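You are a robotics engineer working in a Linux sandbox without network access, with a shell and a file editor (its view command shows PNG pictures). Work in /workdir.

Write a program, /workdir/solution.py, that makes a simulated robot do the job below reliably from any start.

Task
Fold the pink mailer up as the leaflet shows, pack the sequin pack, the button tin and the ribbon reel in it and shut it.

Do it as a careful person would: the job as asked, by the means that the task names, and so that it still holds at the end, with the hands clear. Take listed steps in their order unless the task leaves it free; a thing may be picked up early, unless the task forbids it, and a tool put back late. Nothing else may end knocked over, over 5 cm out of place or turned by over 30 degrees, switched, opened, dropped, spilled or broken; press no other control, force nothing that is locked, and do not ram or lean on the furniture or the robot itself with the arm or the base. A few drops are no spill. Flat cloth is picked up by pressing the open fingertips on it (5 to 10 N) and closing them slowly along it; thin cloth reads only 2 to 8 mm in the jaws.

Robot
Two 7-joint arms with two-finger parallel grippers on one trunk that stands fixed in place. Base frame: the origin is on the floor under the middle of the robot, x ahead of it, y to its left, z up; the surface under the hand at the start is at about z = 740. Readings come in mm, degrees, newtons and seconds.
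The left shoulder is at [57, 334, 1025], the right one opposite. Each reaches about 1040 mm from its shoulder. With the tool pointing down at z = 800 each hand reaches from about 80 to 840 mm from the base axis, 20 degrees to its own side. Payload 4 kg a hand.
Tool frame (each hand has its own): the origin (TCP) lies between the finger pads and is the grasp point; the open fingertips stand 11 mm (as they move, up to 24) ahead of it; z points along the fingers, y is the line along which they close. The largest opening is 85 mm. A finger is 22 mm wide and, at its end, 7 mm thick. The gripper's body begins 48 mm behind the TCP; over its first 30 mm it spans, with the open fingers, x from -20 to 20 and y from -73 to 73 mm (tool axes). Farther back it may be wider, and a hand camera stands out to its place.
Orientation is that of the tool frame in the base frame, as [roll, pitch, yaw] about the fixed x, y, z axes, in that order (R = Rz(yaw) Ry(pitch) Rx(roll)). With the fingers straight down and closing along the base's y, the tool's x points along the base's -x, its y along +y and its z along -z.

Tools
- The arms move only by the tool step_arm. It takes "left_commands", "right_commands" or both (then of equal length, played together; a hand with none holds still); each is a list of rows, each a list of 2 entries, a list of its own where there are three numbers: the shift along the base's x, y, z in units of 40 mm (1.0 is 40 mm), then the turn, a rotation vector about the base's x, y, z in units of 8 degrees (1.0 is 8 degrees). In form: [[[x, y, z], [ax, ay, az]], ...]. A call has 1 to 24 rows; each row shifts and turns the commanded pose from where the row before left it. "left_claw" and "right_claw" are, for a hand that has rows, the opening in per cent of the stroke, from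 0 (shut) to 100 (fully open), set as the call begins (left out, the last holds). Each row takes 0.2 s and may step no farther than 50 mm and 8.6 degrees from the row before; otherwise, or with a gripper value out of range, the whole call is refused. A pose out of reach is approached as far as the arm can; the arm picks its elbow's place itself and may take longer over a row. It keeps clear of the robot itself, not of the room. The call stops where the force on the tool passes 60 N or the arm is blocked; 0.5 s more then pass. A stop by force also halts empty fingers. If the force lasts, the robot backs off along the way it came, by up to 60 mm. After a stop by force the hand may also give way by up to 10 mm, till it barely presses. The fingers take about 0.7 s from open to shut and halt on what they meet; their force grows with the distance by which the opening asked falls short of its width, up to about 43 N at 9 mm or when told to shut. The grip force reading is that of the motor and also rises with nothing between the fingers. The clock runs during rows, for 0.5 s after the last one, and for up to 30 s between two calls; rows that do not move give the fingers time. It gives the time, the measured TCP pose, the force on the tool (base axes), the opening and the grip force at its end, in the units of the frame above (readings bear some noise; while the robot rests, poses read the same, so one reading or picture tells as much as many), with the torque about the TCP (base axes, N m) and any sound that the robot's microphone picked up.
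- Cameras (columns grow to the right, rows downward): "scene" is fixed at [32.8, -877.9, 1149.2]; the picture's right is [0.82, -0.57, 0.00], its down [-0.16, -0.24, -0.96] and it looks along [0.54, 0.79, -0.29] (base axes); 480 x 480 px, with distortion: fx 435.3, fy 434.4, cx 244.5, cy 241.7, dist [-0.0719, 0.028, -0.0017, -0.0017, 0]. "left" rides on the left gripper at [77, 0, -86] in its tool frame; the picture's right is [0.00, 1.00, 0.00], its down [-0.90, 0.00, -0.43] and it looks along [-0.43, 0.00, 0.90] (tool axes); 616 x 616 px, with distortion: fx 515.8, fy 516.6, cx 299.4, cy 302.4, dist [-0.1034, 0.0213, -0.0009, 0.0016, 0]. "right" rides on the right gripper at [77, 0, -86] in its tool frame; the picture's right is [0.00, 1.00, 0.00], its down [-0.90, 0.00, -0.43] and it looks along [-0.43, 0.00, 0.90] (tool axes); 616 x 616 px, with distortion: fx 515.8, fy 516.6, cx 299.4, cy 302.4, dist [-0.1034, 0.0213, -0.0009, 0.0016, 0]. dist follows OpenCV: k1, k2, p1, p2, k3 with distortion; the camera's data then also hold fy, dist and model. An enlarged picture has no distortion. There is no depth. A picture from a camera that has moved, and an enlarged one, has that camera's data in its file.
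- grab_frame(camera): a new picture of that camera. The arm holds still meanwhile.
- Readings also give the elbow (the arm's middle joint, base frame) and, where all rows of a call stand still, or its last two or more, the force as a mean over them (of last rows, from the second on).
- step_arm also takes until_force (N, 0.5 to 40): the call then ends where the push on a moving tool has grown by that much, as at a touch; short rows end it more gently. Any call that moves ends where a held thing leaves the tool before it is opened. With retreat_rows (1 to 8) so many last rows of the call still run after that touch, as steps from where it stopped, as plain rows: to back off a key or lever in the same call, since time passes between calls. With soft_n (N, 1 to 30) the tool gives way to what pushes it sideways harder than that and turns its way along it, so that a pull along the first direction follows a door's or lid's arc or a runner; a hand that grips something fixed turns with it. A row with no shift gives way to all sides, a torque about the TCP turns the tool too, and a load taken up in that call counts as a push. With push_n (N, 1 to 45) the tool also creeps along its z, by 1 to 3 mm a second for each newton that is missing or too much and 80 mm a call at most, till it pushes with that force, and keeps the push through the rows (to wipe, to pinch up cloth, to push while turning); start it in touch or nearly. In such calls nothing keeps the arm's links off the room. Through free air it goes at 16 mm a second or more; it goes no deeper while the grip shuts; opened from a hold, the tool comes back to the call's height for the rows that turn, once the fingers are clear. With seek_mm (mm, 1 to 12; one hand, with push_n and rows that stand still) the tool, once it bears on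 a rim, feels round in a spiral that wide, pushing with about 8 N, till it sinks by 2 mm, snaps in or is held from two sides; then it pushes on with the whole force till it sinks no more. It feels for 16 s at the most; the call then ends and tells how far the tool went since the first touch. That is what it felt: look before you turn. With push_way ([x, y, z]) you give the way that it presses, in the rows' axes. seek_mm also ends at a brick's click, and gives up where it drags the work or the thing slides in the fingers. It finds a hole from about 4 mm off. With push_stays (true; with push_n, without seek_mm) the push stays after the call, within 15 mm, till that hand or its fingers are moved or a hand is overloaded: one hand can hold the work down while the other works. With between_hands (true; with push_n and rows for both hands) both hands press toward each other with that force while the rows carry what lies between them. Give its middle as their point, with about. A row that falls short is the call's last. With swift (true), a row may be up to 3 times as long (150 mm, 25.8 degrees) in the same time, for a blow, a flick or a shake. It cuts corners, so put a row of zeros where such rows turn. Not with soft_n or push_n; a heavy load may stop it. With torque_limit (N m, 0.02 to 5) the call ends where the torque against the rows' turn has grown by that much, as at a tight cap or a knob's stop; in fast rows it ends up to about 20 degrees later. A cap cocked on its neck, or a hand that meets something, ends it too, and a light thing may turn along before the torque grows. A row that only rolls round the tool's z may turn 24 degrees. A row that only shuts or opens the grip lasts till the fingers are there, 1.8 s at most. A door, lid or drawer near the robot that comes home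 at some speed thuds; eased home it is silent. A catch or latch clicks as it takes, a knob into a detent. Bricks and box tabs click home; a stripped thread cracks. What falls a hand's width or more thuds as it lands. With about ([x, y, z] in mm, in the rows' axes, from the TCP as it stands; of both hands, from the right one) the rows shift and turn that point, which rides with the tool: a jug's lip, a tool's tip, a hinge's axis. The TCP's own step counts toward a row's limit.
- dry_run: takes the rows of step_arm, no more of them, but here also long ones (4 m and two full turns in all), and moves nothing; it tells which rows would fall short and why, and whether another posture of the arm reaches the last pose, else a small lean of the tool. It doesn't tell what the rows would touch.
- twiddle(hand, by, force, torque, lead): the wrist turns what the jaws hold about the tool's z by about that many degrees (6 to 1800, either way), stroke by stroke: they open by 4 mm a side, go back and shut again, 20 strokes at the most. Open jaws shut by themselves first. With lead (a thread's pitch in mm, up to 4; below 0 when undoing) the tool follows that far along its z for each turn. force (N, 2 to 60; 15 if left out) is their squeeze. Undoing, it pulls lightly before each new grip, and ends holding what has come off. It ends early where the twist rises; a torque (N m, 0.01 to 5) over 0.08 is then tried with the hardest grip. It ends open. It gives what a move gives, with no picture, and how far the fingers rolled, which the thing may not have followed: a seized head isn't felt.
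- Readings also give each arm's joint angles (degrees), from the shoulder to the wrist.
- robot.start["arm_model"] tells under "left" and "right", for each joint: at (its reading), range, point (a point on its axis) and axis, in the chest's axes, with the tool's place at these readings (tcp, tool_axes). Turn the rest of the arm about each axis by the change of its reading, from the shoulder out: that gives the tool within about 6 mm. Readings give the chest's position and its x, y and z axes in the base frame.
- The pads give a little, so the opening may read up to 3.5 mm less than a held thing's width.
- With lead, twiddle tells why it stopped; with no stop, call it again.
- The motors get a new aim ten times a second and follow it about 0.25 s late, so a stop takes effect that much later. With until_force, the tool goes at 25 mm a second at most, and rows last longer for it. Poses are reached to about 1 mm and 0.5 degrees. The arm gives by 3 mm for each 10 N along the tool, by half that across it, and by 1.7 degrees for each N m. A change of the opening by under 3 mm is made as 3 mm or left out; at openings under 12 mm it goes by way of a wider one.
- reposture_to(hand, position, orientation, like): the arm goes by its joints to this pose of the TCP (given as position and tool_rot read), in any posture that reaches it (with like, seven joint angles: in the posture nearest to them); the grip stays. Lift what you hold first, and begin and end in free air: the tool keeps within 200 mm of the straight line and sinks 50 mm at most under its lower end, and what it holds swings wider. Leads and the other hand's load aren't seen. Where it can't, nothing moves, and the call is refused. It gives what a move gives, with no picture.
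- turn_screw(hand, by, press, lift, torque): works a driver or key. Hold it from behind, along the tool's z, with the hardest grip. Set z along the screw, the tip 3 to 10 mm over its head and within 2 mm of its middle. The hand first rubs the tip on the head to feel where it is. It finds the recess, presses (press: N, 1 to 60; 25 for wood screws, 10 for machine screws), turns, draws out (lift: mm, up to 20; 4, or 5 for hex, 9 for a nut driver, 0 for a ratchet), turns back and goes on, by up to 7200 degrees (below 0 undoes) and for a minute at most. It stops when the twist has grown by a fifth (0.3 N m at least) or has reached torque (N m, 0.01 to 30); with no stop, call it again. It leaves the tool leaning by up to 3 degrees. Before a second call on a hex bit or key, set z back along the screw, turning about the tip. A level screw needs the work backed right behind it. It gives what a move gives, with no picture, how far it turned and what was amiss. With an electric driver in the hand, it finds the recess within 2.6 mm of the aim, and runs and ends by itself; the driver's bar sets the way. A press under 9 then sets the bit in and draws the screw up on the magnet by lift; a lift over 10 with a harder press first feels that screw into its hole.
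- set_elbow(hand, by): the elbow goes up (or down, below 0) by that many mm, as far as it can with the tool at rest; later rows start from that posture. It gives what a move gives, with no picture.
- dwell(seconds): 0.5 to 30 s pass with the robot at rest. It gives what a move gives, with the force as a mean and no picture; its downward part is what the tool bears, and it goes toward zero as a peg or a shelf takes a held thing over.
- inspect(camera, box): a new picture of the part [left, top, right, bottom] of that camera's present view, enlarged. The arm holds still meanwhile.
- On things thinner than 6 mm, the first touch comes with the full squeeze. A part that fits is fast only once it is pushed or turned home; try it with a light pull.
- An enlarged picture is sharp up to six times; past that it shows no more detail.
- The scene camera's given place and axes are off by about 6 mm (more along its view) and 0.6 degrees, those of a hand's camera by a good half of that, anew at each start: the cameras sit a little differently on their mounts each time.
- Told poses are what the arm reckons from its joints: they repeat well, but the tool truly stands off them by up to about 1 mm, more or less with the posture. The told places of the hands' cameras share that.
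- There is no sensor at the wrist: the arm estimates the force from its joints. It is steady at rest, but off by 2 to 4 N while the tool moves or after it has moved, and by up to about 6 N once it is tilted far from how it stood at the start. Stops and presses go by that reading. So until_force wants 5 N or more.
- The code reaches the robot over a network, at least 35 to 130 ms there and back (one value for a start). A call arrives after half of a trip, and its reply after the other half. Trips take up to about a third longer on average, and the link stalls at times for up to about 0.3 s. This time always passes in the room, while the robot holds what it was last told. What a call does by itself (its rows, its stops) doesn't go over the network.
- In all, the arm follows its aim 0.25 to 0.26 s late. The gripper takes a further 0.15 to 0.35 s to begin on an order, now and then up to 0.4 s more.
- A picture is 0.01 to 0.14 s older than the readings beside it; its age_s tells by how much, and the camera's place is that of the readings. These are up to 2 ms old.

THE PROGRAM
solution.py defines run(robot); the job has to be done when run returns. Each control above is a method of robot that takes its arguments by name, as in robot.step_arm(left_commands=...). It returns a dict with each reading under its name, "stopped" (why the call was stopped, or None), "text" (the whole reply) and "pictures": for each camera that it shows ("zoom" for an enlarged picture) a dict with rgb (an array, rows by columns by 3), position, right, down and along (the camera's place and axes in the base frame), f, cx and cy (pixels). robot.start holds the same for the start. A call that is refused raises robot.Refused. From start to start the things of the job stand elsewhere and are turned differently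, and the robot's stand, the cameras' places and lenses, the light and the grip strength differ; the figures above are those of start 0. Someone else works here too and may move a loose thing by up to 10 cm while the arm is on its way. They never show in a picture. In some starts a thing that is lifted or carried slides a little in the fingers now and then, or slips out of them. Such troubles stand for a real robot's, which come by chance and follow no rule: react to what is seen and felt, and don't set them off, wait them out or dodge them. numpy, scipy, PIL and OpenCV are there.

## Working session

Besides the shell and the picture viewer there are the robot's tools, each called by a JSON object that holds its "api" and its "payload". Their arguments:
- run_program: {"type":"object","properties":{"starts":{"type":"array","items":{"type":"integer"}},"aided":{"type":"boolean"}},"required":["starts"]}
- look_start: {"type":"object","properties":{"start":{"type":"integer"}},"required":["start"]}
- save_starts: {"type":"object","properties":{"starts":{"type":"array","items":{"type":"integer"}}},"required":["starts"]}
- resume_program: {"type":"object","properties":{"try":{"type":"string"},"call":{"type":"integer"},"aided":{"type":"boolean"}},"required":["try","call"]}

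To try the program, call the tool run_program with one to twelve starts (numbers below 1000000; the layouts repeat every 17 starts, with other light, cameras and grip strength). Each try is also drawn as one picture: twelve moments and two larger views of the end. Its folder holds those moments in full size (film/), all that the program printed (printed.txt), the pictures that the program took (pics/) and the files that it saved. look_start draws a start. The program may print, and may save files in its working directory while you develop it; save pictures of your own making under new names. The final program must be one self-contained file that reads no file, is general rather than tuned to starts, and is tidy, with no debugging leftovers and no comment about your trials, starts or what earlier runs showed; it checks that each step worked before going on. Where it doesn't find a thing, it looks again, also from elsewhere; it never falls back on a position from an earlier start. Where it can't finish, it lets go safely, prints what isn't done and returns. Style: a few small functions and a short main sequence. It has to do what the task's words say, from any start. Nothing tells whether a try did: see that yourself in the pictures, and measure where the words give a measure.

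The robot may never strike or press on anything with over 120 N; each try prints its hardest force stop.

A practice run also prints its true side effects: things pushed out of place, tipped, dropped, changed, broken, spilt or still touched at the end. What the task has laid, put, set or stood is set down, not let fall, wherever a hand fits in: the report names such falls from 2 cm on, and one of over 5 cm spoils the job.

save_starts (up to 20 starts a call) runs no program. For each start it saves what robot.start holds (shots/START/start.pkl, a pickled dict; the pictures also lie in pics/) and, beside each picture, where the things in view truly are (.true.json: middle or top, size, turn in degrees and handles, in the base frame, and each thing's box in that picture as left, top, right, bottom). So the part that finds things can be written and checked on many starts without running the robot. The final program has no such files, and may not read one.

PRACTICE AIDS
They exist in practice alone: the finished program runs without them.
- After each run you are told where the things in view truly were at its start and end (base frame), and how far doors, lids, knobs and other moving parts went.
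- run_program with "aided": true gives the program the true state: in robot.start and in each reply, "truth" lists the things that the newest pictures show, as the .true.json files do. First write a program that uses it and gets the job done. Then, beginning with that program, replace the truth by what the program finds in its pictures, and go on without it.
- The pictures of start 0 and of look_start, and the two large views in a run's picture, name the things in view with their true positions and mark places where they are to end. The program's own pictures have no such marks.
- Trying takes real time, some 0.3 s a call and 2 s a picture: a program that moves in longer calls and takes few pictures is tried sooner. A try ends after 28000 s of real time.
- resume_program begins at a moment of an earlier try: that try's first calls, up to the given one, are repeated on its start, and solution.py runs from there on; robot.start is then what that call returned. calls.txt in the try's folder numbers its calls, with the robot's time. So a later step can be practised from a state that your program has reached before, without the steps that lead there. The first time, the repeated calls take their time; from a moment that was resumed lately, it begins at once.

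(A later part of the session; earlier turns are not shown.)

```bash
cd /workdir && python3 - <<'E'
import difflib,glob
def L(s):
    return [l.split() for l in open(f'runs/056_start{s}/calls.txt')]
ref=L(71)
for s in range(70,82):
    a=L(s)
    sm=difflib.SequenceMatcher(None,[x[3] for x in ref],[x[3] for x in a],autojunk=False)
    out=[]
    for t,i1,i2,j1,j2 in sm.get_opcodes():
        d=(j2-j1)-(i2-i1)
        if t!='equal' and abs(d)>=3: out.append(f'{d:+d}@{j1+1}({a[min(j1,len(a)-1)][1]}s)')
    print(s,len(a),a[-1][1],' '.join(out))
E
ls runs/056_start75/pics | grep png | tr '\n' ' '
```

```text
70 429 786.6 -11@14(20.1s) +24@406(750.7s)
71 417 738.7 
72 461 808.1 +19@12(20.8s) +24@438(773.9s)
73 442 795.0 +24@419(759.8s)
74 428 757.7 -11@13(17.3s) +24@405(723.4s)
75 498 893.2 +15@19(27.6s) +22@268(514.0s) +20@443(802.2s) +24@475(858.4s)
76 476 864.8 +11@23(32.8s) +7@36(51.5s) +17@345(636.3s) +24@453(830.5s)
77 451 790.7 +9@26(34.1s) +24@428(754.4s)
78 443 823.9 +24@420(786.4s)
79 440 806.5 +24@417(772.0s)
80 448 808.9 +6@24(32.3s) +24@425(775.3s)
81 442 793.5 +24@419(758.6s)
000_left.png 000_right.png 000_scene.png 005_left.png 006_right.png 008_left.png 009_right.png 012_left.png 013_right.png 016_left.png 031_left.png 041_left.png 051_left.png 059_left.png 067_right.png 093_right.png 094_left.png 098_left.png 119_left.png 123_left.png 144_left.png 147_left.png 163_left.png 171_right.png 187_right.png 194_right.png 209_right.png 213_right.png 216_right.png 221_right.png 225_right.png 256_left.png 270_left.png 275_left.png 278_left.png 307_left.png 321_left.png 322_left.png 323_right.png 327_left.png 330_left.png 335_right.png 349_left.png 350_left.png 351_right.png 365_left.png 366_left.png 367_right.png 369_right.png 374_left.png 388_left.png 389_left.png 390_right.png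 403_left.png 404_left.png 405_right.png 407_right.png 413_left.png 426_left.png 427_left.png 428_right.png 433_left.png 447_left.png 452_right.png 456_left.png 464_left.png 471_right.png 481_right.png 488_right.png 506_right.png 509_right.png 528_left.png 534_right.png 537_right.png 553_left.png 
```

View /workdir/runs/056_start75/film.png

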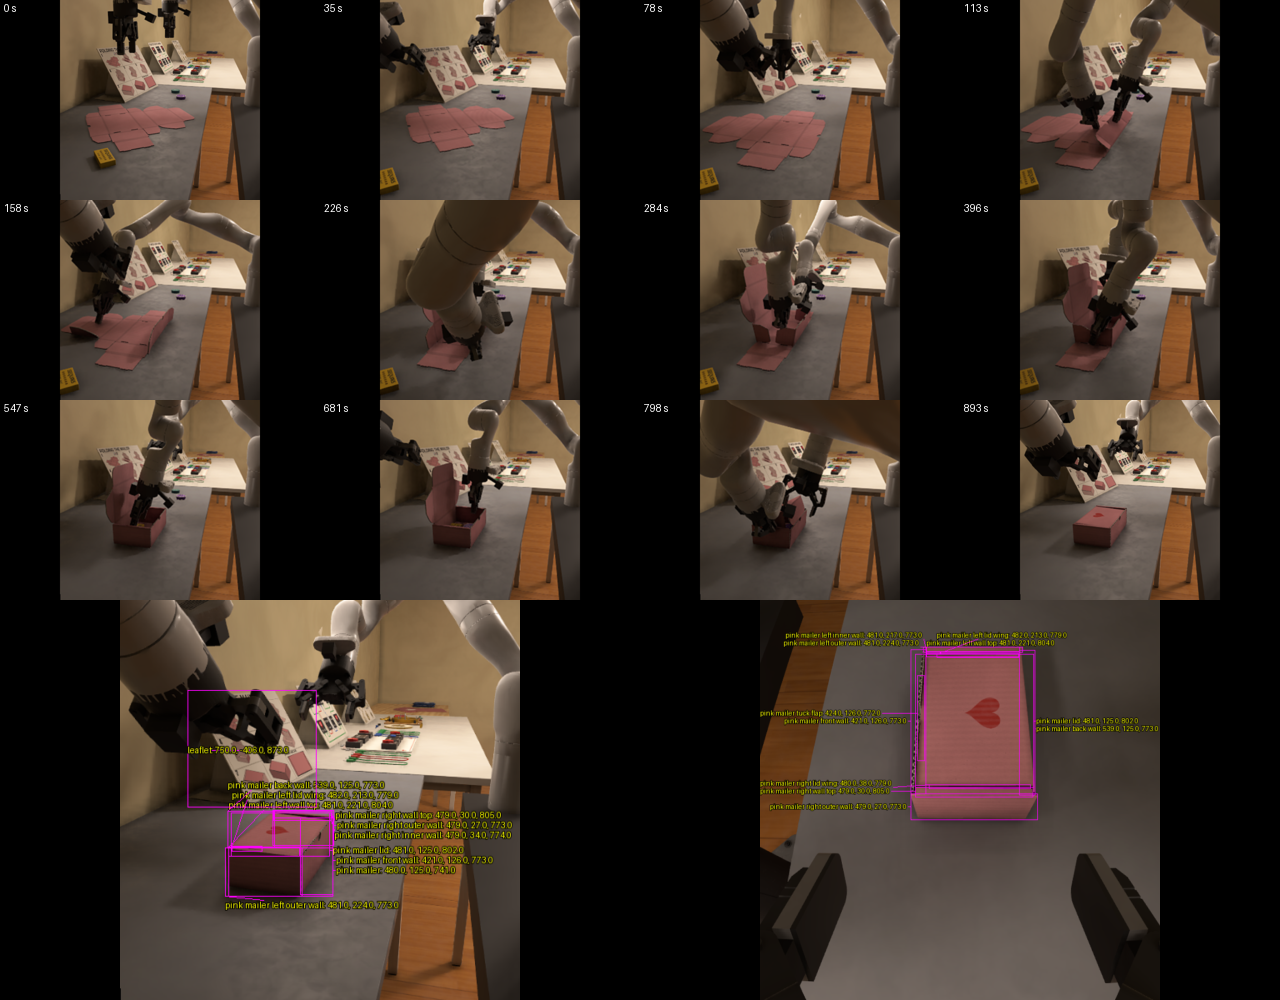

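```bash
cd /workdir && sed -n 640,1241p solution.py
```

```text
        hands = {side: in_notch(pose, side, notches[side], 0, 0) for side in NAME}
        return hands[LEFT][1, 3] > hands[RIGHT][1, 3] - 30 and all(
            bench.room_at(hand[None, :3, 3]) > 15 and 300 < wrist_reach(side, hand) < 705
            for side, hand in hands.items())
    grips = [{side: side * np.array(corner) for side in NAME} for corner in ((1, 1), (1, -1), (-1, 1), (-1, -1))]
    whole = way_to(bench, goal)
    way, notches = max(((list(takewhile(lambda pose: within_reach(pose, grip), whole)), grip) for grip in grips), key=lambda stroke: len(stroke[0]))
    require(len(way) > 1, "the blank lies where the hands can't turn it")

    def paths(*stations):
        return {side: [in_notch(pose, side, notches[side], z, play) for pose, z, play in stations] for side in NAME}
    arms.move_both(paths((way[0], 150, 7), (way[0], 15, 7)), dict.fromkeys(NAME, 0))
    arms.move_both(paths((way[0], -1.5, 7), *[(pose, -1.5, 1.5) for pose in way], (way[-1], -1.5, 5)), step=20)
    arms.move_both(paths((way[-1], 20, 5), (way[-1], 150, 5)))
    bench.box.place[:] = *way[-1][:2, 3], np.degrees(np.arctan2(way[-1][1, 0], way[-1][0, 0]))


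def square_up(arms, bench, goal):
    """Brings the blank to the working place."""
    for _ in range(7):
        rest(arms, bench.box, LEFT)
        look(arms, bench.box, LEFT, "front")
        x, y, yaw = bench.box.place - goal
        if np.hypot(x, y) < 12 and abs((yaw + 180) % 360 - 180) < 4:
            return rest(arms, bench.box, RIGHT)
        slide_blank(arms, bench, goal)
    raise Failed("the blank doesn't go to the working place")


def begin_folding(arms, bench):
    goal = working_place(bench)
    make_room(arms, bench, goal)
    square_up(arms, bench, goal)
    raise_front(arms, bench.box)


# ---------------------------------------------------------------- folding

REST_JOINTS = (-62, 46, -52, 97, -14, 68, 114)
FINGERTIP = np.array([(sx * x, sy * y, z) for x, y, z in ((11, 3.3, 0), (11, 7, -2), (7, 13, -8))
                      for sx in (-1, 1) for sy in (-1, 1)])


def resting(box, side):
    """Where a hand waits: at its own side, with its camera on the mailer."""
    return standing(*box.place[:2], -90) @ aim((side * 210, -15, 235), leaning(side, 50), UP)


def rest(arms, box, side, clear=0):
    """Draws the hand back along its fingers, takes it to its own side and puts the elbow back in place."""
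    arms.move(side, arms.here(side) @ shift(z=-clear), resting(box, side))
    arms.move(side, resting(box, side), width=85)
    arms.settle(side, REST_JOINTS)


def verify(arms, box, side, least):
    """Rests a hand and sees with its camera that these creases are folded by at least these angles."""
    rest(arms, box, side)
    look(arms, box, side, *least)
    for name, angle in least.items():
        require(box.angles[name] >= angle, f"the {name} panel stands at only {box.angles[name]:.0f} degrees")


def see_in_place(arms, box, side, *creases):
    """Looks where the mailer lies now that the other hand holds it."""
    before = box.place[:2].copy()
    look(arms, box, side, *creases)
    require(np.hypot(*(box.place[:2] - before)) < 15, "the mailer has moved")


def pin(arms, box, side, x, y, back, camera=FRONT):
    """Presses the card on the table with the shut fingertips."""
    def at(z):
        return box.aim((x, y, z), back, camera)
    arms.move(side, at(20) @ shift(z=-130), at(20), width=0)
    arms.move(side, at(-11), step=8)


def pin_floor(arms, box, side):
    pin(arms, box, side, side * 11, -3, leaning(side, 17, -0.06))


def ease_off(arms, side):
    arms.move(side, shift(z=35) @ arms.here(side), step=18)


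def unpin(arms, box, side):
    ease_off(arms, side)
    rest(arms, box, side, 120)


def against(box, name, changed, spot, back, camera):
    """The pose in which the fingertips touch the outside of a panel."""
    panel = box.panel(name, changed)
    pose = box.aim((0, 0, 0), back, camera)
    outward = -panel[:3, 2]
    pose[:3, 3] = apply(panel, (*spot, 0)) + outward * np.max(FINGERTIP @ pose[:3, :3].T @ -outward)
    return pose


def pry(arms, box, side, spot, heading, way, camera):
    """Gets the fingertips under a flap that lies flat, and lifts its edge. The other hand pins the card.

    The flap's edge faces toward `heading` at `spot`. One finger bears on the edge and lifts it by
    friction; the hand then rolls, so that the other finger, on the side `way`, gets below the edge.
    """
    span = 23
    hand = aim((11, way * span / 2, 0), UP, np.array([camera, 0, 0]))
    pinned = arms.tips(-side)[:2, 3]

    def at(inward, up, yaw=-4, roll=-2, lean=0):
        edge = box.pose @ shift(*spot) @ turn(z=heading) @ shift(-inward, -way * span / 2, up)
        return edge @ turn(z=way * yaw) @ turn(y=lean) @ turn(x=-way * roll) @ hand
    arms.move(side, at(-14, 110), at(-14, 20), width=span - 3.3)
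    arms.move(side, at(-6, -1), step=10)
    arms.move(side, at(8, -1), step=5)
    arms.move(side, at(9, 11), step=6)
    arms.move(side, at(9, 11, -4, 21), at(7.5, 11, 4, 21), at(7.5, 17, 4, 21, 30), least=2)
    box.place[:2] += arms.tips(-side)[:2, 3] - pinned
    arms.move(side, at(9, 25, 4, 21, 30), at(14, 33, 4, 10, 30), at(26, 38, 0, 0, 30), step=6)


def raise_front(arms, box):
    """Folds the front wall well past upright and holds it there, since a crease springs back by two fifths."""
    pin(arms, box, LEFT, 22, 36, leaning(LEFT, 25, 0.1), -FRONT)
    see_in_place(arms, box, RIGHT, "front")
    pry(arms, box, RIGHT, (32, -121), -90, 1, 1)
    arc = [against(box, "front", {"front": angle}, (np.interp(angle, (60, 120), (32, 48)), -104),
                   (0.1, -np.interp(angle, (60, 120), (0.55, 0.3)), 1), FRONT)
           for angle in (60, 75, 90, 105, 120, 135, 151)]
    arms.move(RIGHT, *arc, step=12)
    arms.wait(6)
    arms.move(RIGHT, *arc[:0:-1], step=20)
    box.angles["front"] = 85
    rest(arms, box, RIGHT, 120)
    unpin(arms, box, LEFT)
    verify(arms, box, RIGHT, {"front": 72})


def raise_handle(arms, box):
    """Lifts the lid's left wing, by which the lid and the back wall can then be taken."""
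    pin(arms, box, RIGHT, 15, 192, leaning(RIGHT, 20, -0.2))
    see_in_place(arms, box, LEFT)
    pry(arms, box, LEFT, (-141, 192), 180, 1, -1)
    arms.move(LEFT, *[against(box, "left wing", {"left wing": angle}, (-124, 192), leaning(LEFT, 30), UP)
                      for angle in (65, 85, 100)], step=12)
    arms.wait(1)
    box.angles["left wing"] = 52
    rest(arms, box, LEFT, 70)
    unpin(arms, box, RIGHT)
    verify(arms, box, LEFT, {"left wing": 35})


def raise_back(arms, box):
    def holding(back, depth=0):
        panel = box.panel("left wing", {"back": back, "lid": 0, "left wing": np.interp(back, (0, 90, 150), (62, 0, -12))})
        return panel @ aim((-111 + depth, 190, CARD / 2), (-1, 0, 0), -FRONT)
    look(arms, box, LEFT, "back", "left wing")
    start = box.angles["back"] if box.angles["back"] > 12 else 0
    if not start and box.angles["left wing"] < 35:
        raise_handle(arms, box)
    pin(arms, box, RIGHT, 148, 10, leaning(RIGHT, 40))
    see_in_place(arms, box, LEFT)
    arms.move(LEFT, holding(start, -130), holding(start, -60), width=50)
    arms.move(LEFT, holding(start), step=20)
    require(1.5 < arms.grip(LEFT, 0) < 6, "the lid's wing isn't between the fingers")
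    arms.move(LEFT, *map(holding, np.linspace(start, 150, 16)[1:]), step=25)
    arms.wait(6)
    arms.move(LEFT, *map(holding, np.linspace(140, 85, 7)), step=25)
    arms.grip(LEFT, 30)
    box.angles.update({"back": 82, "left wing": 4})
    rest(arms, box, LEFT, 70)
    unpin(arms, box, RIGHT)
    verify(arms, box, LEFT, {"back": 70})


def sweep_ear(arms, box, side, wall):
    """Folds an ear in. It is pushed low down, where the push does not tip its wall."""
    ear, end = f"{NAME[side]} {wall} ear", 1 if wall == "back" else -1

    def at(angle, wall_angle):
        back = leaning(side, np.interp(angle, (30, 120), (45, 40)), np.interp(angle, (0, 120), (-0.15 - 0.1 * end, -0.25 * end)))
        return against(box, ear, {ear: angle, wall: wall_angle}, (side * 138, end * 75), back, FRONT + 0.6 * UP)
    arc = [at(angle, np.interp(angle, (45, 143), (box.angles[wall], 86))) for angle in (-16, 5, 25, 45, 65, 85, 105, 125, 143)]
    behind = shift(*box.pose[:3, 1] * (11 + 6 * end) * end) @ arc[0]
    arms.move(side, shift(z=45) @ behind @ shift(z=-45), behind @ shift(z=-45), width=0)
    arms.move(side, behind, *arc, step=15)
    arms.wait(4)
    arms.move(side, at(125, 89), at(105, 92), at(85, 94), at(65, 94), step=15)
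    arms.move(side, arms.here(side) @ shift(z=-70))
    box.angles[ear] = 82


def fold_ears(arms, box, side):
    ears = {wall: f"{NAME[side]} {wall} ear" for wall in ("front", "back")}
    pin_floor(arms, box, -side)
    see_in_place(arms, box, side, *ears.values())
    for wall, ear in ears.items():
        if box.angles[ear] < 70:
            sweep_ear(arms, box, side, wall)
    verify(arms, box, side, dict.fromkeys(ears.values(), 70))
    unpin(arms, box, -side)


def raise_side(arms, box, side):
    """Lifts the side flap by its end and presses it against the ears. It then stands about half way up."""
    outer = f"{NAME[side]} outer"
    pin_floor(arms, box, -side)
    see_in_place(arms, box, side, outer)
    pry(arms, box, side, (side * 228.5, 0), 90 - side * 90, side, -1)
    arms.move(side, *[box.aim((side * x, 0, z), leaning(side, 40), UP) for x, z in ((200, 50), (182, 66), (158, 70))], step=12)
    arc = [against(box, outer, {outer: angle}, (side * x, 0), leaning(side, 40), UP) for angle, x in ((72, 150), (88, 145))]
    require(arms.move(side, *arc, step=12, until_force=35), "the side flap jams on the ears")
    arms.wait(2)
    arms.move(side, box.aim((side * 230, 0, 50), leaning(side, 45), UP), box.aim((side * 265, 0, 85), leaning(side, 45), UP))
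    box.angles[outer] = 46
    verify(arms, box, side, {outer: 32})
    unpin(arms, box, -side)
    arms.clicks = 0


def at_ears(box, side, x, z):
    return box.aim((side * x, 5, z), (0, -0.46, 1), FRONT)


def draw_ears(arms, box, side, by):
    """Pinches the tips of both ears and draws them down till the fingers bear on the floor.

    That turns the front and the back wall upright, by about a degree for each mm.
    """
    look(arms, box, -side)
    arms.move(side, at_ears(box, side, 98, 7.6 + by), step=20)
    arms.move(side, at_ears(box, side, 96, 7.6 + by), width=0, least=4)
    require(1.5 < arms.opening(side) < 7, "the ears aren't between the fingers")
    arms.move(side, at_ears(box, side, 96, 7), at_ears(box, side, 96, -3), step=4)


def hold_ears(arms, box, side):
    """Holds the front and the back wall upright by their ears, so that the ears opposite fit under the side wall's fold."""
    arms.move(side, at_ears(box, side, 101, 90) @ shift(z=-60), at_ears(box, side, 101, 90), width=34)
    draw_ears(arms, box, side, 15)
    arms.move(side, at_ears(box, side, 96, 8), width=16, least=5)
    draw_ears(arms, box, side, 3.3)


def press_wall(arms, box, side):
    """Presses on the top of a rolled side wall."""
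    def at(z):
        return box.aim((side * 96, -8, z), (0, -0.1, 1), np.array([-side, 0, 0.0]))
    arms.move(side, at(125), at(80), width=0)
    arms.move(side, at(52), step=6)


def astride(box, side, x, z, lean, width):
    """The hand over a side wall, with the tip of its outer finger at x and z."""
    return box.aim((side * x, -5, z), leaning(side, lean), FRONT) @ shift(y=side * width / 2)


def roll_side(arms, box, side):
    """Rolls the side flap over the ears, with one finger outside the wall and one inside.

    The inner fingertip keeps its distance from the fold until the flap is steep; sliding outward would bend that finger in.
    """
    def lead(width, *stations, **options):
        arms.move(side, *[astride(box, side, *station, width) for station in stations], width=width, **options)
        require(arms.opening(side) < width + 5, "the side flap doesn't roll in")
    lead(44, (266, 95, 52), (260, 33, 52))
    lead(44, *[(x, z, 52) for x, z in ((222, 16), (203, 43), (177, 61), (149, 71))], step=14)
    lead(62, (128, 60, 52), (102, 55, 52), step=10)
    lead(62, (102, 49, 38), (102, 37, 30), (103, 21, 31), step=7)
    lead(48, (103, 17, 24), least=2)
    lead(37, (103, 14, -2))
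    lead(34, (108, 14, -9))


def lock_side(arms, box, side):
    """Pinches the wall, with the inner finger rising so that the tabs ride over the floor, and draws them into their slots."""
    holding, held = arms.here(-side), arms.tips(-side)
    arms.move(side, astride(box, side, 100, 11, 1, 10), width=0, least=2)
    slid = (arms.tips(-side) - held)[:2, 3]
    box.place[:2] += box.pose[:2, 0] * (apply(np.linalg.inv(box.pose), arms.tips(side)[:3, 3])[0] - side * 95)
    arms.move_both({side: [astride(box, side, 100, 11, 0, 10)], -side: [shift(*slid) @ holding]}, least=3)
    require(7.5 < arms.opening(side) < 12, "the side wall doesn't close round the ears")
    arms.move(side, astride(box, side, 100, -6, 0, 10), step=3)
    arms.wait(2)
    arms.move(side, arms.tips(side), least=2)
    arms.grip(side, 30)
    arms.move(side, shift(z=85) @ arms.here(side))


def close_side(arms, box, side):
    """Rolls a side wall in and presses its tabs home. The other hand holds the wall opposite, or else its ears."""
    wall, first = [f"{NAME[side]} {part}" for part in ("outer", "top", "inner")], box.angles[f"{NAME[-side]} inner"] < 45
    look(arms, box, side, *wall)
    (hold_ears if first else press_wall)(arms, box, -side)
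    see_in_place(arms, box, side)
    if box.angles[wall[0]] < 80:
        box.angles.update(dict.fromkeys(wall, 90))
        roll_side(arms, box, side)
        lock_side(arms, box, side)
    press_wall(arms, box, side)
    arms.wait(1)
    unpin(arms, box, side)
    if first:
        arms.move(-side, at_ears(box, -side, 96, 9), width=34, least=4)
    unpin(arms, box, -side)
    require(arms.clicks, "the side wall's tabs haven't clicked home")
    box.angles.update({f"{NAME[side]} {part}": 90 for part in ("outer", "top", "inner", "front ear", "back ear")}, front=88, back=88)


# ---------------------------------------------------------------- packing

# Where each item is set down in the tray, and how far the hand then leans away from the lid.
BERTHS = {"sequin pack": (0, 30, 18), "button tin": (-22, -19, 8), "ribbon reel": (22, -21, 8)}


def in_tray(box, x, y, z, tilt):
    return box.aim((x, y, z), (0, -np.tan(np.radians(tilt)), 1), FRONT)


def by_tray(box, side):
    return in_tray(box, side * 200, -35, 170, 15)


def leave_tray(arms, bench, side, item):
    """Takes the hand out of the way, and looks where the mailer and the item now lie."""
    rise(arms, side)
    arms.move(side, by_tray(bench.box, side))
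    for hand in NAME:
        rest(arms, bench.box, hand)
    look(arms, bench.box, LEFT)
    bench.find(arms, item, [arms.picture(hand) for hand in NAME], CARD)


def lower_in(arms, bench, side, item, *path):
    """Carries an item along a path to its berth and sets it down. False if it slips."""
    box, (x, y, tilt) = bench.box, BERTHS[item]
    held = carry(arms, side, item, *path, in_tray(box, x, y, 50, tilt), in_tray(box, x, y, 19, tilt))
    if held:
        set_down(arms, side, item, in_tray(box, x, y, 10, tilt))
    else:
        bench.tumbled = item
    return held


def put_in(arms, bench, item):
    """Carries an item low over the table and lifts it over the side wall. True if it has been set down in the tray."""
    box, (x, y, tilt) = bench.box, BERTHS[item]
    side = pick_up(arms, bench, item, tilt)

    def at(x, z):
        return in_tray(box, x, min(y, 16), z, tilt)
    lifted, beside = shift(z=24) @ arms.here(side), at(side * 215, 31)
    done = carry(arms, side, item, lifted, shift(*(lifted - beside)[:3, 3]) @ beside, beside, step=30)
    if done:
        look(arms, box, -side)
        done = lower_in(arms, bench, side, item, at(side * 215, 86), at(x, 86))
    leave_tray(arms, bench, side, item)
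    return done


def put_right(arms, bench, item):
    """Takes up an item that has slipped into the tray. True if it has then been set down in its berth."""
    box, x, (_, y, tilt) = bench.box, bench.spot(item)[0], BERTHS[item]
    side = RIGHT if x > 10 else LEFT
    arms.move(side, by_tray(box, side), in_tray(box, x, min(y, 16), 140, tilt), width=ITEMS[item][0] + 10)
    above = in_tray(box, x, y, 50, tilt)
    arms.move(side, above)
    done = take(arms, side, item, in_tray(box, x, y, 10, tilt)) and carry(arms, side, item, above) and lower_in(arms, bench, side, item)
    leave_tray(arms, bench, side, item)
    return done


def pin_wall(arms, box, side):
    """Presses on the outer edge of a side wall, out of the way of the lid. The edge lies between the fingertips."""
    def at(x, z):
        return box.aim((side * x, -10, z), leaning(side, 42), FRONT)
    arms.move(side, at(150, 140), at(101, 72), width=6.5)
    arms.move(side, at(97, 67), at(92, 49), step=5)


def shove(arms, bench, item, start, end, width=0):
    """Pushes an item with the fingertips along the floor. If they come down on it, they drag it while the other hand holds the tray."""
    def at(spot, z):
        return in_tray(bench.box, *spot, z, np.interp(spot[1], (-30, 30), (2, 18)))
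    side = RIGHT if start[0] > 0 else LEFT
    arms.move(side, by_tray(bench.box, side), at(start, 140), width=width)
    arms.move(side, at(start, 42))
    if arms.move(side, at(start, 9), step=12, until_force=8):
        arms.move(side, at(end, 9), at(end + 8 * unit(np.subtract(start, end)), 11), step=10, until_force=12)
    else:
        top = arms.here(side)[2, 3] - TABLE_Z
        pin_wall(arms, bench.box, -side)
        arms.move(side, at(start, top - 3), at(end, top - 3), step=8)
    leave_tray(arms, bench, side, item)


def stow(arms, bench, item):
    """Makes room for the next item. The pack is pushed back, the tin aside: the hand can't get so near a wall while it holds them."""
    x, y = bench.spot(item)
    if item == "sequin pack":
        x = np.clip(x, -33, 33)
        shove(arms, bench, item, (x, max(y - 48, -34)), (x, 4), 30)
    if item == "button tin":
        y = np.clip(y, -30, 20)
        shove(arms, bench, item, (x + 43, y), (-20, y))


def brush_in(arms, bench, item):
    """Sweeps over the top of a side wall, so that an item that rests or stands on end there tips into the tray."""
    x, y = bench.spot(item)
    side, y = RIGHT if x > 0 else LEFT, np.clip(y, -30, 16)
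    arms.move(side, by_tray(bench.box, side), in_tray(bench.box, side * 155, y, 70, 12), width=0)
    arms.move(side, in_tray(bench.box, side * 25, y, 70, 12), step=10, until_force=8)
    leave_tray(arms, bench, side, item)


def work_loose(arms, bench, item):
    """Drags an item that lies in or at the tray to where the fingers fit round it: to its berth, or away from the wall."""
    if not bench.is_packed(item) and np.all(np.abs(bench.spot(item)) < (117, 60)):
        brush_in(arms, bench, item)
    if bench.is_packed(item) and item == "sequin pack":
        stow(arms, bench, item)
    for _ in range(4):
        spot = bench.spot(item)
        if bench.is_packed(item):
            start, way = np.clip(spot, (-50, -40), (50, 30)), BERTHS[item][:2] - spot
        else:
            require(np.any(np.abs(spot) > (117, 78)), f"the {item} is caught at the tray's wall")
            start, way = spot + 10 * unit(spot), spot / min(max(np.abs(spot) / (185, 105)), 1) - spot
        if np.all(np.abs(way) < (6, 8)):
            return
        shove(arms, bench, item, start, start + way)


def pack(arms, bench, item):
    for _ in range(3):
        work_loose(arms, bench, item)
        if (put_right if bench.is_packed(item) else put_in)(arms, bench, item):
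            break
    require(bench.is_packed(item), f"the {item} isn't in the tray")
    stow(arms, bench, item)
    require(bench.is_packed(item), f"the {item} isn't in the tray")


# ---------------------------------------------------------------- shutting

# How far the finger sweeps each wing, for it to spring back to just short of square.
WING_SWEEP = {LEFT: 162, RIGHT: 150}


def clamp_wall(arms, box, side):
    """Pinches a side wall and holds the tray down by it."""
    def at(z):
        return box.aim((side * 95, -15, z), (0, -0.1, 1), FRONT)
    arms.move(side, at(130), at(85), width=32)
    arms.move(side, at(45), step=20)
    require(7.5 < arms.grip(side, 0) < 13, "the side wall isn't between the fingers")
    arms.move(side, at(39), step=6)


def fold_wing(arms, box, side):
    """Sweeps a wing of the lid in. It is pushed low down, where the push does not tip the lid."""
    wing = f"{NAME[side]} wing"

    def at(angle):
        back = leaning(side, 58, np.interp(angle, (50, 150), (-0.05, -0.3)))
        return against(box, wing, {wing: angle}, (side * 120, 160), back, UP)
    pin_wall(arms, box, -side)
    see_in_place(arms, box, side, "lid")
    arc = [at(angle) for angle in (-25, 0, 25, 50, 75, 100, 125, WING_SWEEP[side])]
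    arms.move(side, arc[0] @ shift(z=-60), width=0)
    arms.move(side, *arc, step=14)
    arms.wait(5)
    arms.move(side, at(125), at(100), at(70), step=14)
    arms.move(side, arms.here(side) @ shift(z=-70))
    box.angles[wing] = 84
    verify(arms, box, side, {wing: 72})
    unpin(arms, box, -side)


def crease_tuck(arms, box, side):
    """Takes the tuck flap by its end and bends it forward."""
    def at(angle):
        return box.panel("tuck", {"tuck": angle}) @ aim((side * 62, 266, CARD / 2), (side, 0.45, 0), np.array([0, -1.0, 0]))
    away = shift(z=-70)
    start = at(box.angles["tuck"])
    arms.move(side, at(90) @ away @ away, start @ away @ away, start @ away, width=40)
    arms.move(side, start, step=20)
    require(1.5 < arms.grip(side, 0) < 6, "the tuck flap isn't between the fingers")
    arms.move(side, *map(at, np.linspace(box.angles["tuck"], 105, 5)[1:]))
    box.angles["tuck"] = 55
    arms.wait(1)
    arms.move(side, at(80), at(55))
    arms.grip(side, 30)
    arms.move(side, at(55) @ away, at(55) @ away @ away, at(90) @ away @ away)


def over_lid(box, side, name, y, changed, tilt, width):
    """The open hand over the lid's fold, one fingertip on the lid or on the tuck flap, near the hand that holds the tray."""
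    pose = box.aim((0, 0, 0), (0, -np.tan(np.radians(tilt)), 1), np.array([-side, 0, 0.0]))
    pose[:3, 3] = apply(box.panel(name, changed), (-side * 10, y, 0))
    return pose @ shift(y=side * width / 2 * (-1 if name == "lid" else 1))


def lower_lid(arms, box, side):
    """One finger holds the tuck flap folded, the other leads the lid down and presses it home."""
    def caged(lid, tuck):
        return over_lid(box, side, "tuck", 266, {"lid": lid, "tuck": tuck}, max(lid - 35, 0), 37)

    def pressing(lid, tilt):
        return over_lid(box, side, "lid", 206, {"lid": lid}, tilt, 85)
    start = box.angles["lid"]
    if start < 66:
        above = caged(start, 45) @ shift(z=-25)
        arms.move(side, above @ shift(x=-110), above, width=37)
        arms.move(side, *[caged(start, tuck) for tuck in (50, 70, 90, 112)], step=10)
        box.angles["tuck"] = 66
        arc = [caged(lid, 114) for lid in np.linspace(start, 60, 7)[1:]]
        require(arms.move(side, *arc, step=12, until_force=12), "the lid catches on the way down")
        box.angles.update(lid=55, tuck=80)
        arms.move(side, caged(66, 112), caged(72, 106), step=6)
    else:
        arms.move(side, shift(z=70) @ pressing(72, 15))
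    arms.move(side, pressing(72, 15), width=85, least=3)
    arms.move(side, pressing(80, 0), pressing(95, 0), step=6)


def fold_tuck(arms, box):
    """Folds the tuck flap, while the right hand holds the tray."""
    clamp_wall(arms, box, RIGHT)
    see_in_place(arms, box, LEFT, "tuck")
    if box.angles["tuck"] < 40:
        crease_tuck(arms, box, LEFT)
        verify(arms, box, LEFT, {"tuck": 40})
    arms.grip(RIGHT, 32)
    rest(arms, box, RIGHT, 90)


def shut_lid(arms, box):
    """Folds the wings and lowers the lid, while the left hand holds the tray."""
    look(arms, box, RIGHT, "lid", "tuck")
    if box.angles["lid"] < 20:
        for side in NAME:
            fold_wing(arms, box, side)
    pin_wall(arms, box, LEFT)
    see_in_place(arms, box, RIGHT)
    lower_lid(arms, box, RIGHT)
    box.angles.update(front=90, lid=90, tuck=90)
    arms.wait(3)
    unpin(arms, box, RIGHT)
    unpin(arms, box, LEFT)
    verify(arms, box, LEFT, {"lid": 85, "tuck": 78})


# ---------------------------------------------------------------- the job

def let_go(arms):
    """Opens both hands and draws them up out of the work, the one that presses harder last."""
    for side in sorted(NAME, key=lambda side: arms.read(side, "force")[2]):
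        if arms.tips(side)[2, 3] < TABLE_Z + 225:
            arms.grip(side, min(arms.opening(side) + 25, 85))
            arms.move(side, shift(z=20) @ arms.here(side) @ shift(z=-110))


def insist(arms, box, step):
    """Tries a step, and again from the hands' resting places if it fails. Returns the last trouble, or None."""
    trouble = None
    for _ in range(5):
        try:
            if trouble:
                let_go(arms)
                for side in NAME:
                    rest(arms, box, side)
            return step()
        except (Failed, arms.robot.Refused) as failure:
            trouble = failure
    return trouble


def run(robot):
    arms, bench = Arms(robot), Bench()
    box = bench.box
    steps = {
        "find the mailer and the three things": partial(bench.survey, arms),
        "lay the blank ready and raise the front wall": partial(begin_folding, arms, bench),
        "raise the back wall": partial(raise_back, arms, box),
        **{f"fold the {NAME[side]} ears": partial(fold_ears, arms, box, side) for side in NAME},
        **{f"{verb} the {NAME[side]} wall": partial(step, arms, box, side)
           for side in (RIGHT, LEFT) for verb, step in (("raise", raise_side), ("lock", close_side))},
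        **{f"pack the {item}": partial(pack, arms, bench, item) for item in ITEMS},
        "fold the tuck flap": partial(fold_tuck, arms, box),
        "fold the wings and shut the lid": partial(shut_lid, arms, box),
    }
    for done, step in enumerate(steps.values()):
        trouble = insist(arms, box, step)
        if trouble:
            with suppress(Failed, robot.Refused):
                let_go(arms)
            print(f"Stopped, because {trouble}. Not done: {', '.join(list(steps)[done:])}.")
            return
    print("The mailer is folded, packed and shut.")
```

```bash
cd /workdir && for s in 71 73 75; do echo == $s; tail -n 78 runs/056_start$s/calls.txt | awk '{printf "%s:%s:%s ", $1,$2,substr($4,1,4)}'; echo; ls runs/056_start$s/pics | grep png | tail -n 12 | tr '\n' ' '; echo; done; echo; sed -n 255,300p runs/056_start75/calls.txt | awk '{printf "%s:%s:%s ", $1,$2,substr($4,1,4)}'; echo; echo; sed -n 320,375p runs/056_start76/calls.txt | awk '{printf "%s:%s:%s ", $1,$2,substr($4,1,4)}'; echo;  ls runs/056_start76/pics | grep png | tr '\n' ' '; echo; ls runs/056_start72/pics | grep png | tr '\n' ' '; cat runs/056_start76/pics/$(ls runs/056_start76/pics | grep json | tail -1)
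```

```text
== 71
340:593.7:grab 341:594.2:grab 342:594.3:grab 343:597.9:step 344:598.8:step 345:600.8:step 346:601.5:step 347:601.6:grab 348:607.6:step 349:608.5:step 350:609.9:step 351:612.0:step 352:615.8:step 353:617.3:dwel 354:619.1:step 355:620.9:step 356:623.3:step 357:626.6:step 358:627.9:step 359:629.7:repo 360:629.8:grab 361:632.7:step 362:636.4:step 363:637.6:step 364:638.4:repo 365:638.4:grab 366:642.3:step 367:644.2:step 368:644.3:grab 369:646.1:step 370:650.4:step 371:656.0:dwel 372:657.7:step 373:658.7:step 374:660.0:step 375:661.3:step 376:661.3:grab 377:663.4:step 378:666.7:step 379:668.0:step 380:668.7:repo 381:672.0:step 382:673.8:step 383:673.8:grab 384:676.1:step 385:680.3:step 386:685.8:dwel 387:687.4:step 388:689.0:step 389:690.5:step 390:691.7:step 391:692.5:repo 392:692.5:grab 393:694.0:step 394:697.4:step 395:698.6:step 396:699.9:repo 397:703.1:step 398:704.8:step 399:704.9:grab 400:707.7:step 401:710.0:step 402:715.7:step 403:717.5:step 404:719.1:step 405:720.9:step 406:724.4:dwel 407:725.4:step 408:728.1:step 409:728.9:step 410:730.0:repo 411:731.0:step 412:734.3:step 413:735.5:step 414:737.0:repo 415:737.9:step 416:738.7:step 417:738.7:grab 
386_left.png 387_left.png 388_right.png 394_left.png 407_left.png 413_right.png 416_left.png 424_left.png 432_right.png 441_right.png 448_right.png 467_left.png 
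== 73
365:652.6:repo 366:652.7:grab 367:656.8:step 368:658.6:step 369:658.7:grab 370:660.4:step 371:664.8:step 372:670.3:dwel 373:672.1:step 374:673.8:step 375:675.2:step 376:676.5:step 377:676.5:grab 378:678.1:step 379:681.7:step 380:683.2:step 381:683.9:repo 382:687.9:step 383:689.6:step 384:689.7:grab 385:692.2:step 386:696.3:step 387:701.9:dwel 388:703.6:step 389:704.9:step 390:706.3:step 391:707.5:step 392:708.3:repo 393:708.4:grab 394:709.9:step 395:713.2:step 396:714.5:step 397:715.9:repo 398:719.0:step 399:720.8:step 400:720.9:grab 401:724.7:step 402:727.0:step 403:732.3:step 404:734.2:step 405:735.9:step 406:737.7:step 407:741.3:dwel 408:743.0:step 409:746.3:step 410:747.9:step 411:749.2:repo 412:750.2:step 413:753.5:step 414:755.1:step 415:756.4:repo 416:757.4:step 417:758.2:step 418:758.2:grab 419:759.8:step 420:760.5:step 421:761.5:step 422:762.3:step 423:763.0:repo 424:763.1:grab 425:767.0:step 426:768.7:step 427:768.8:grab 428:772.2:step 429:774.2:step 430:775.9:step 431:779.5:dwel 432:780.5:step 433:784.0:step 434:785.5:step 435:786.3:repo 436:787.3:step 437:790.6:step 438:791.9:step 439:793.2:repo 440:794.2:step 441:795.0:step 442:795.0:grab 
394_left.png 408_left.png 413_right.png 417_left.png 425_left.png 432_right.png 442_right.png 449_right.png 468_left.png 474_right.png 477_right.png 493_left.png 
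== 75
421:753.4:step 422:757.6:step 423:763.2:dwel 424:765.0:step 425:766.0:step 426:767.6:step 427:768.9:step 428:769.7:repo 429:769.9:grab 430:771.4:step 431:774.8:step 432:776.4:step 433:777.9:repo 434:781.2:step 435:783.0:step 436:783.2:grab 437:786.3:step 438:788.7:step 439:794.2:step 440:796.7:step 441:798.5:step 442:800.8:step 443:802.2:step 444:803.6:step 445:805.8:step 446:807.0:step 447:810.1:step 448:811.4:step 449:812.9:repo 450:816.1:step 451:816.9:step 452:817.8:repo 453:817.9:grab 454:821.7:step 455:823.5:step 456:823.7:grab 457:826.6:step 458:829.0:step 459:831.7:step 460:833.5:step 461:836.0:step 462:837.8:step 463:841.4:dwel 464:842.4:step 465:845.1:step 466:845.9:step 467:847.3:repo 468:848.3:step 469:851.7:step 470:853.3:step 471:854.9:repo 472:855.9:step 473:856.7:step 474:856.8:grab 475:858.4:step 476:859.2:step 477:860.2:step 478:861.0:step 479:861.9:repo 480:862.0:grab 481:865.9:step 482:867.8:step 483:867.9:grab 484:870.6:step 485:871.8:step 486:873.6:step 487:877.2:dwel 488:878.3:step 489:881.3:step 490:882.1:step 491:883.6:repo 492:884.8:step 493:888.2:step 494:889.8:step 495:891.2:repo 496:892.2:step 497:893.1:step 498:893.2:grab 
452_right.png 456_left.png 464_left.png 471_right.png 481_right.png 488_right.png 506_right.png 509_right.png 528_left.png 534_right.png 537_right.png 553_left.png 

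255:491.7:step 256:493.0:step 257:495.3:repo 258:496.4:step 259:499.2:step 260:500.6:step 261:502.0:repo 262:505.0:step 263:505.2:grab 264:506.1:step 265:507.6:step 266:509.6:step 267:512.4:step 268:514.0:step 269:515.3:step 270:516.4:step 271:519.8:step 272:520.6:step 273:521.6:step 274:522.4:step 275:523.3:repo 276:523.4:grab 277:524.0:grab 278:524.2:grab 279:525.1:step 280:525.9:step 281:528.3:step 282:528.4:grab 283:530.2:step 284:533.7:step 285:533.8:grab 286:534.8:step 287:536.5:step 288:538.5:step 289:540.1:step 290:540.4:grab 291:543.4:step 292:544.9:step 293:546.3:step 294:547.4:step 295:548.6:step 296:549.4:step 297:551.0:step 298:554.4:step 299:555.2:step 300:556.3:step 

320:594.5:repo 321:594.6:grab 322:595.1:grab 323:595.3:grab 324:600.6:step 325:602.6:step 326:604.5:step 327:607.1:step 328:609.1:step 329:611.1:step 330:613.5:step 331:614.6:step 332:615.4:step 333:619.8:step 334:620.6:step 335:621.5:repo 336:621.6:grab 337:622.1:grab 338:622.3:grab 339:625.8:step 340:625.9:grab 341:627.7:step 342:629.3:step 343:631.2:step 344:634.9:step 345:636.3:step 346:637.6:step 347:638.5:step 348:639.5:step 349:640.3:step 350:644.7:step 351:645.5:step 352:646.5:repo 353:646.7:grab 354:647.1:grab 355:647.3:grab 356:651.8:step 357:651.9:grab 358:652.9:step 359:654.5:step 360:656.4:step 361:657.8:step 362:658.0:grab 363:660.8:step 364:662.0:step 365:663.6:step 366:664.8:step 367:666.0:step 368:667.4:step 369:669.0:step 370:670.0:step 371:670.8:step 372:675.2:step 373:676.0:step 374:676.9:repo 375:677.0:grab 
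000_left.png 000_right.png 000_scene.png 003_left.png 004_right.png 007_left.png 008_right.png 010_left.png 011_right.png 014_left.png 027_right.png 043_left.png 053_left.png 061_left.png 069_right.png 094_right.png 095_left.png 099_left.png 120_left.png 124_left.png 145_left.png 149_left.png 164_left.png 172_right.png 188_right.png 195_right.png 210_right.png 215_right.png 217_right.png 222_right.png 226_right.png 257_left.png 271_left.png 276_left.png 279_left.png 308_left.png 314_right.png 329_left.png 330_left.png 331_right.png 344_left.png 345_left.png 346_right.png 348_right.png 354_left.png 367_left.png 368_left.png 369_right.png 383_left.png 384_left.png 385_right.png 387_right.png 401_left.png 402_left.png 403_right.png 405_right.png 410_left.png 424_left.png 425_left.png 426_right.png 431_left.png 445_left.png 450_right.png 453_left.png 462_left.png 469_right.png 478_right.png 486_right.png 505_left.png 511_right.png 514_right.png 529_left.png 
000_left.png 000_right.png 000_scene.png 005_left.png 006_right.png 009_left.png 010_right.png 012_left.png 013_right.png 016_left.png 020_left.png 025_left.png 039_right.png 055_left.png 062_left.png 070_right.png 095_right.png 096_left.png 100_left.png 122_left.png 125_left.png 147_left.png 150_left.png 166_left.png 174_right.png 190_right.png 197_right.png 212_right.png 216_right.png 219_right.png 224_right.png 228_right.png 259_left.png 274_left.png 279_left.png 282_left.png 311_left.png 317_right.png 330_left.png 331_left.png 332_right.png 346_left.png 347_left.png 348_right.png 350_right.png 355_left.png 369_left.png 370_left.png 371_right.png 385_left.png 386_left.png 387_right.png 389_right.png 394_left.png 408_left.png 409_left.png 410_right.png 415_left.png 429_left.png 434_right.png 437_left.png 446_left.png 453_right.png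 463_right.png 470_right.png 489_left.png 495_right.png 498_right.png 514_left.png {"position": [468.3, 366.4, 1096.6], "right": [-1.0, -0.0022, 0.0016], "down": [-0.0027, 0.9084, -0.4182], "along": [-0.0006, -0.4182, -0.9084], "f": 515.8, "cx": 299.4, "cy": 302.4, "fy": 516.6, "dist": [-0.1034, 0.0213, -0.0009, 0.0016, 0], "model": "radial", "age_s": 0.045}
```

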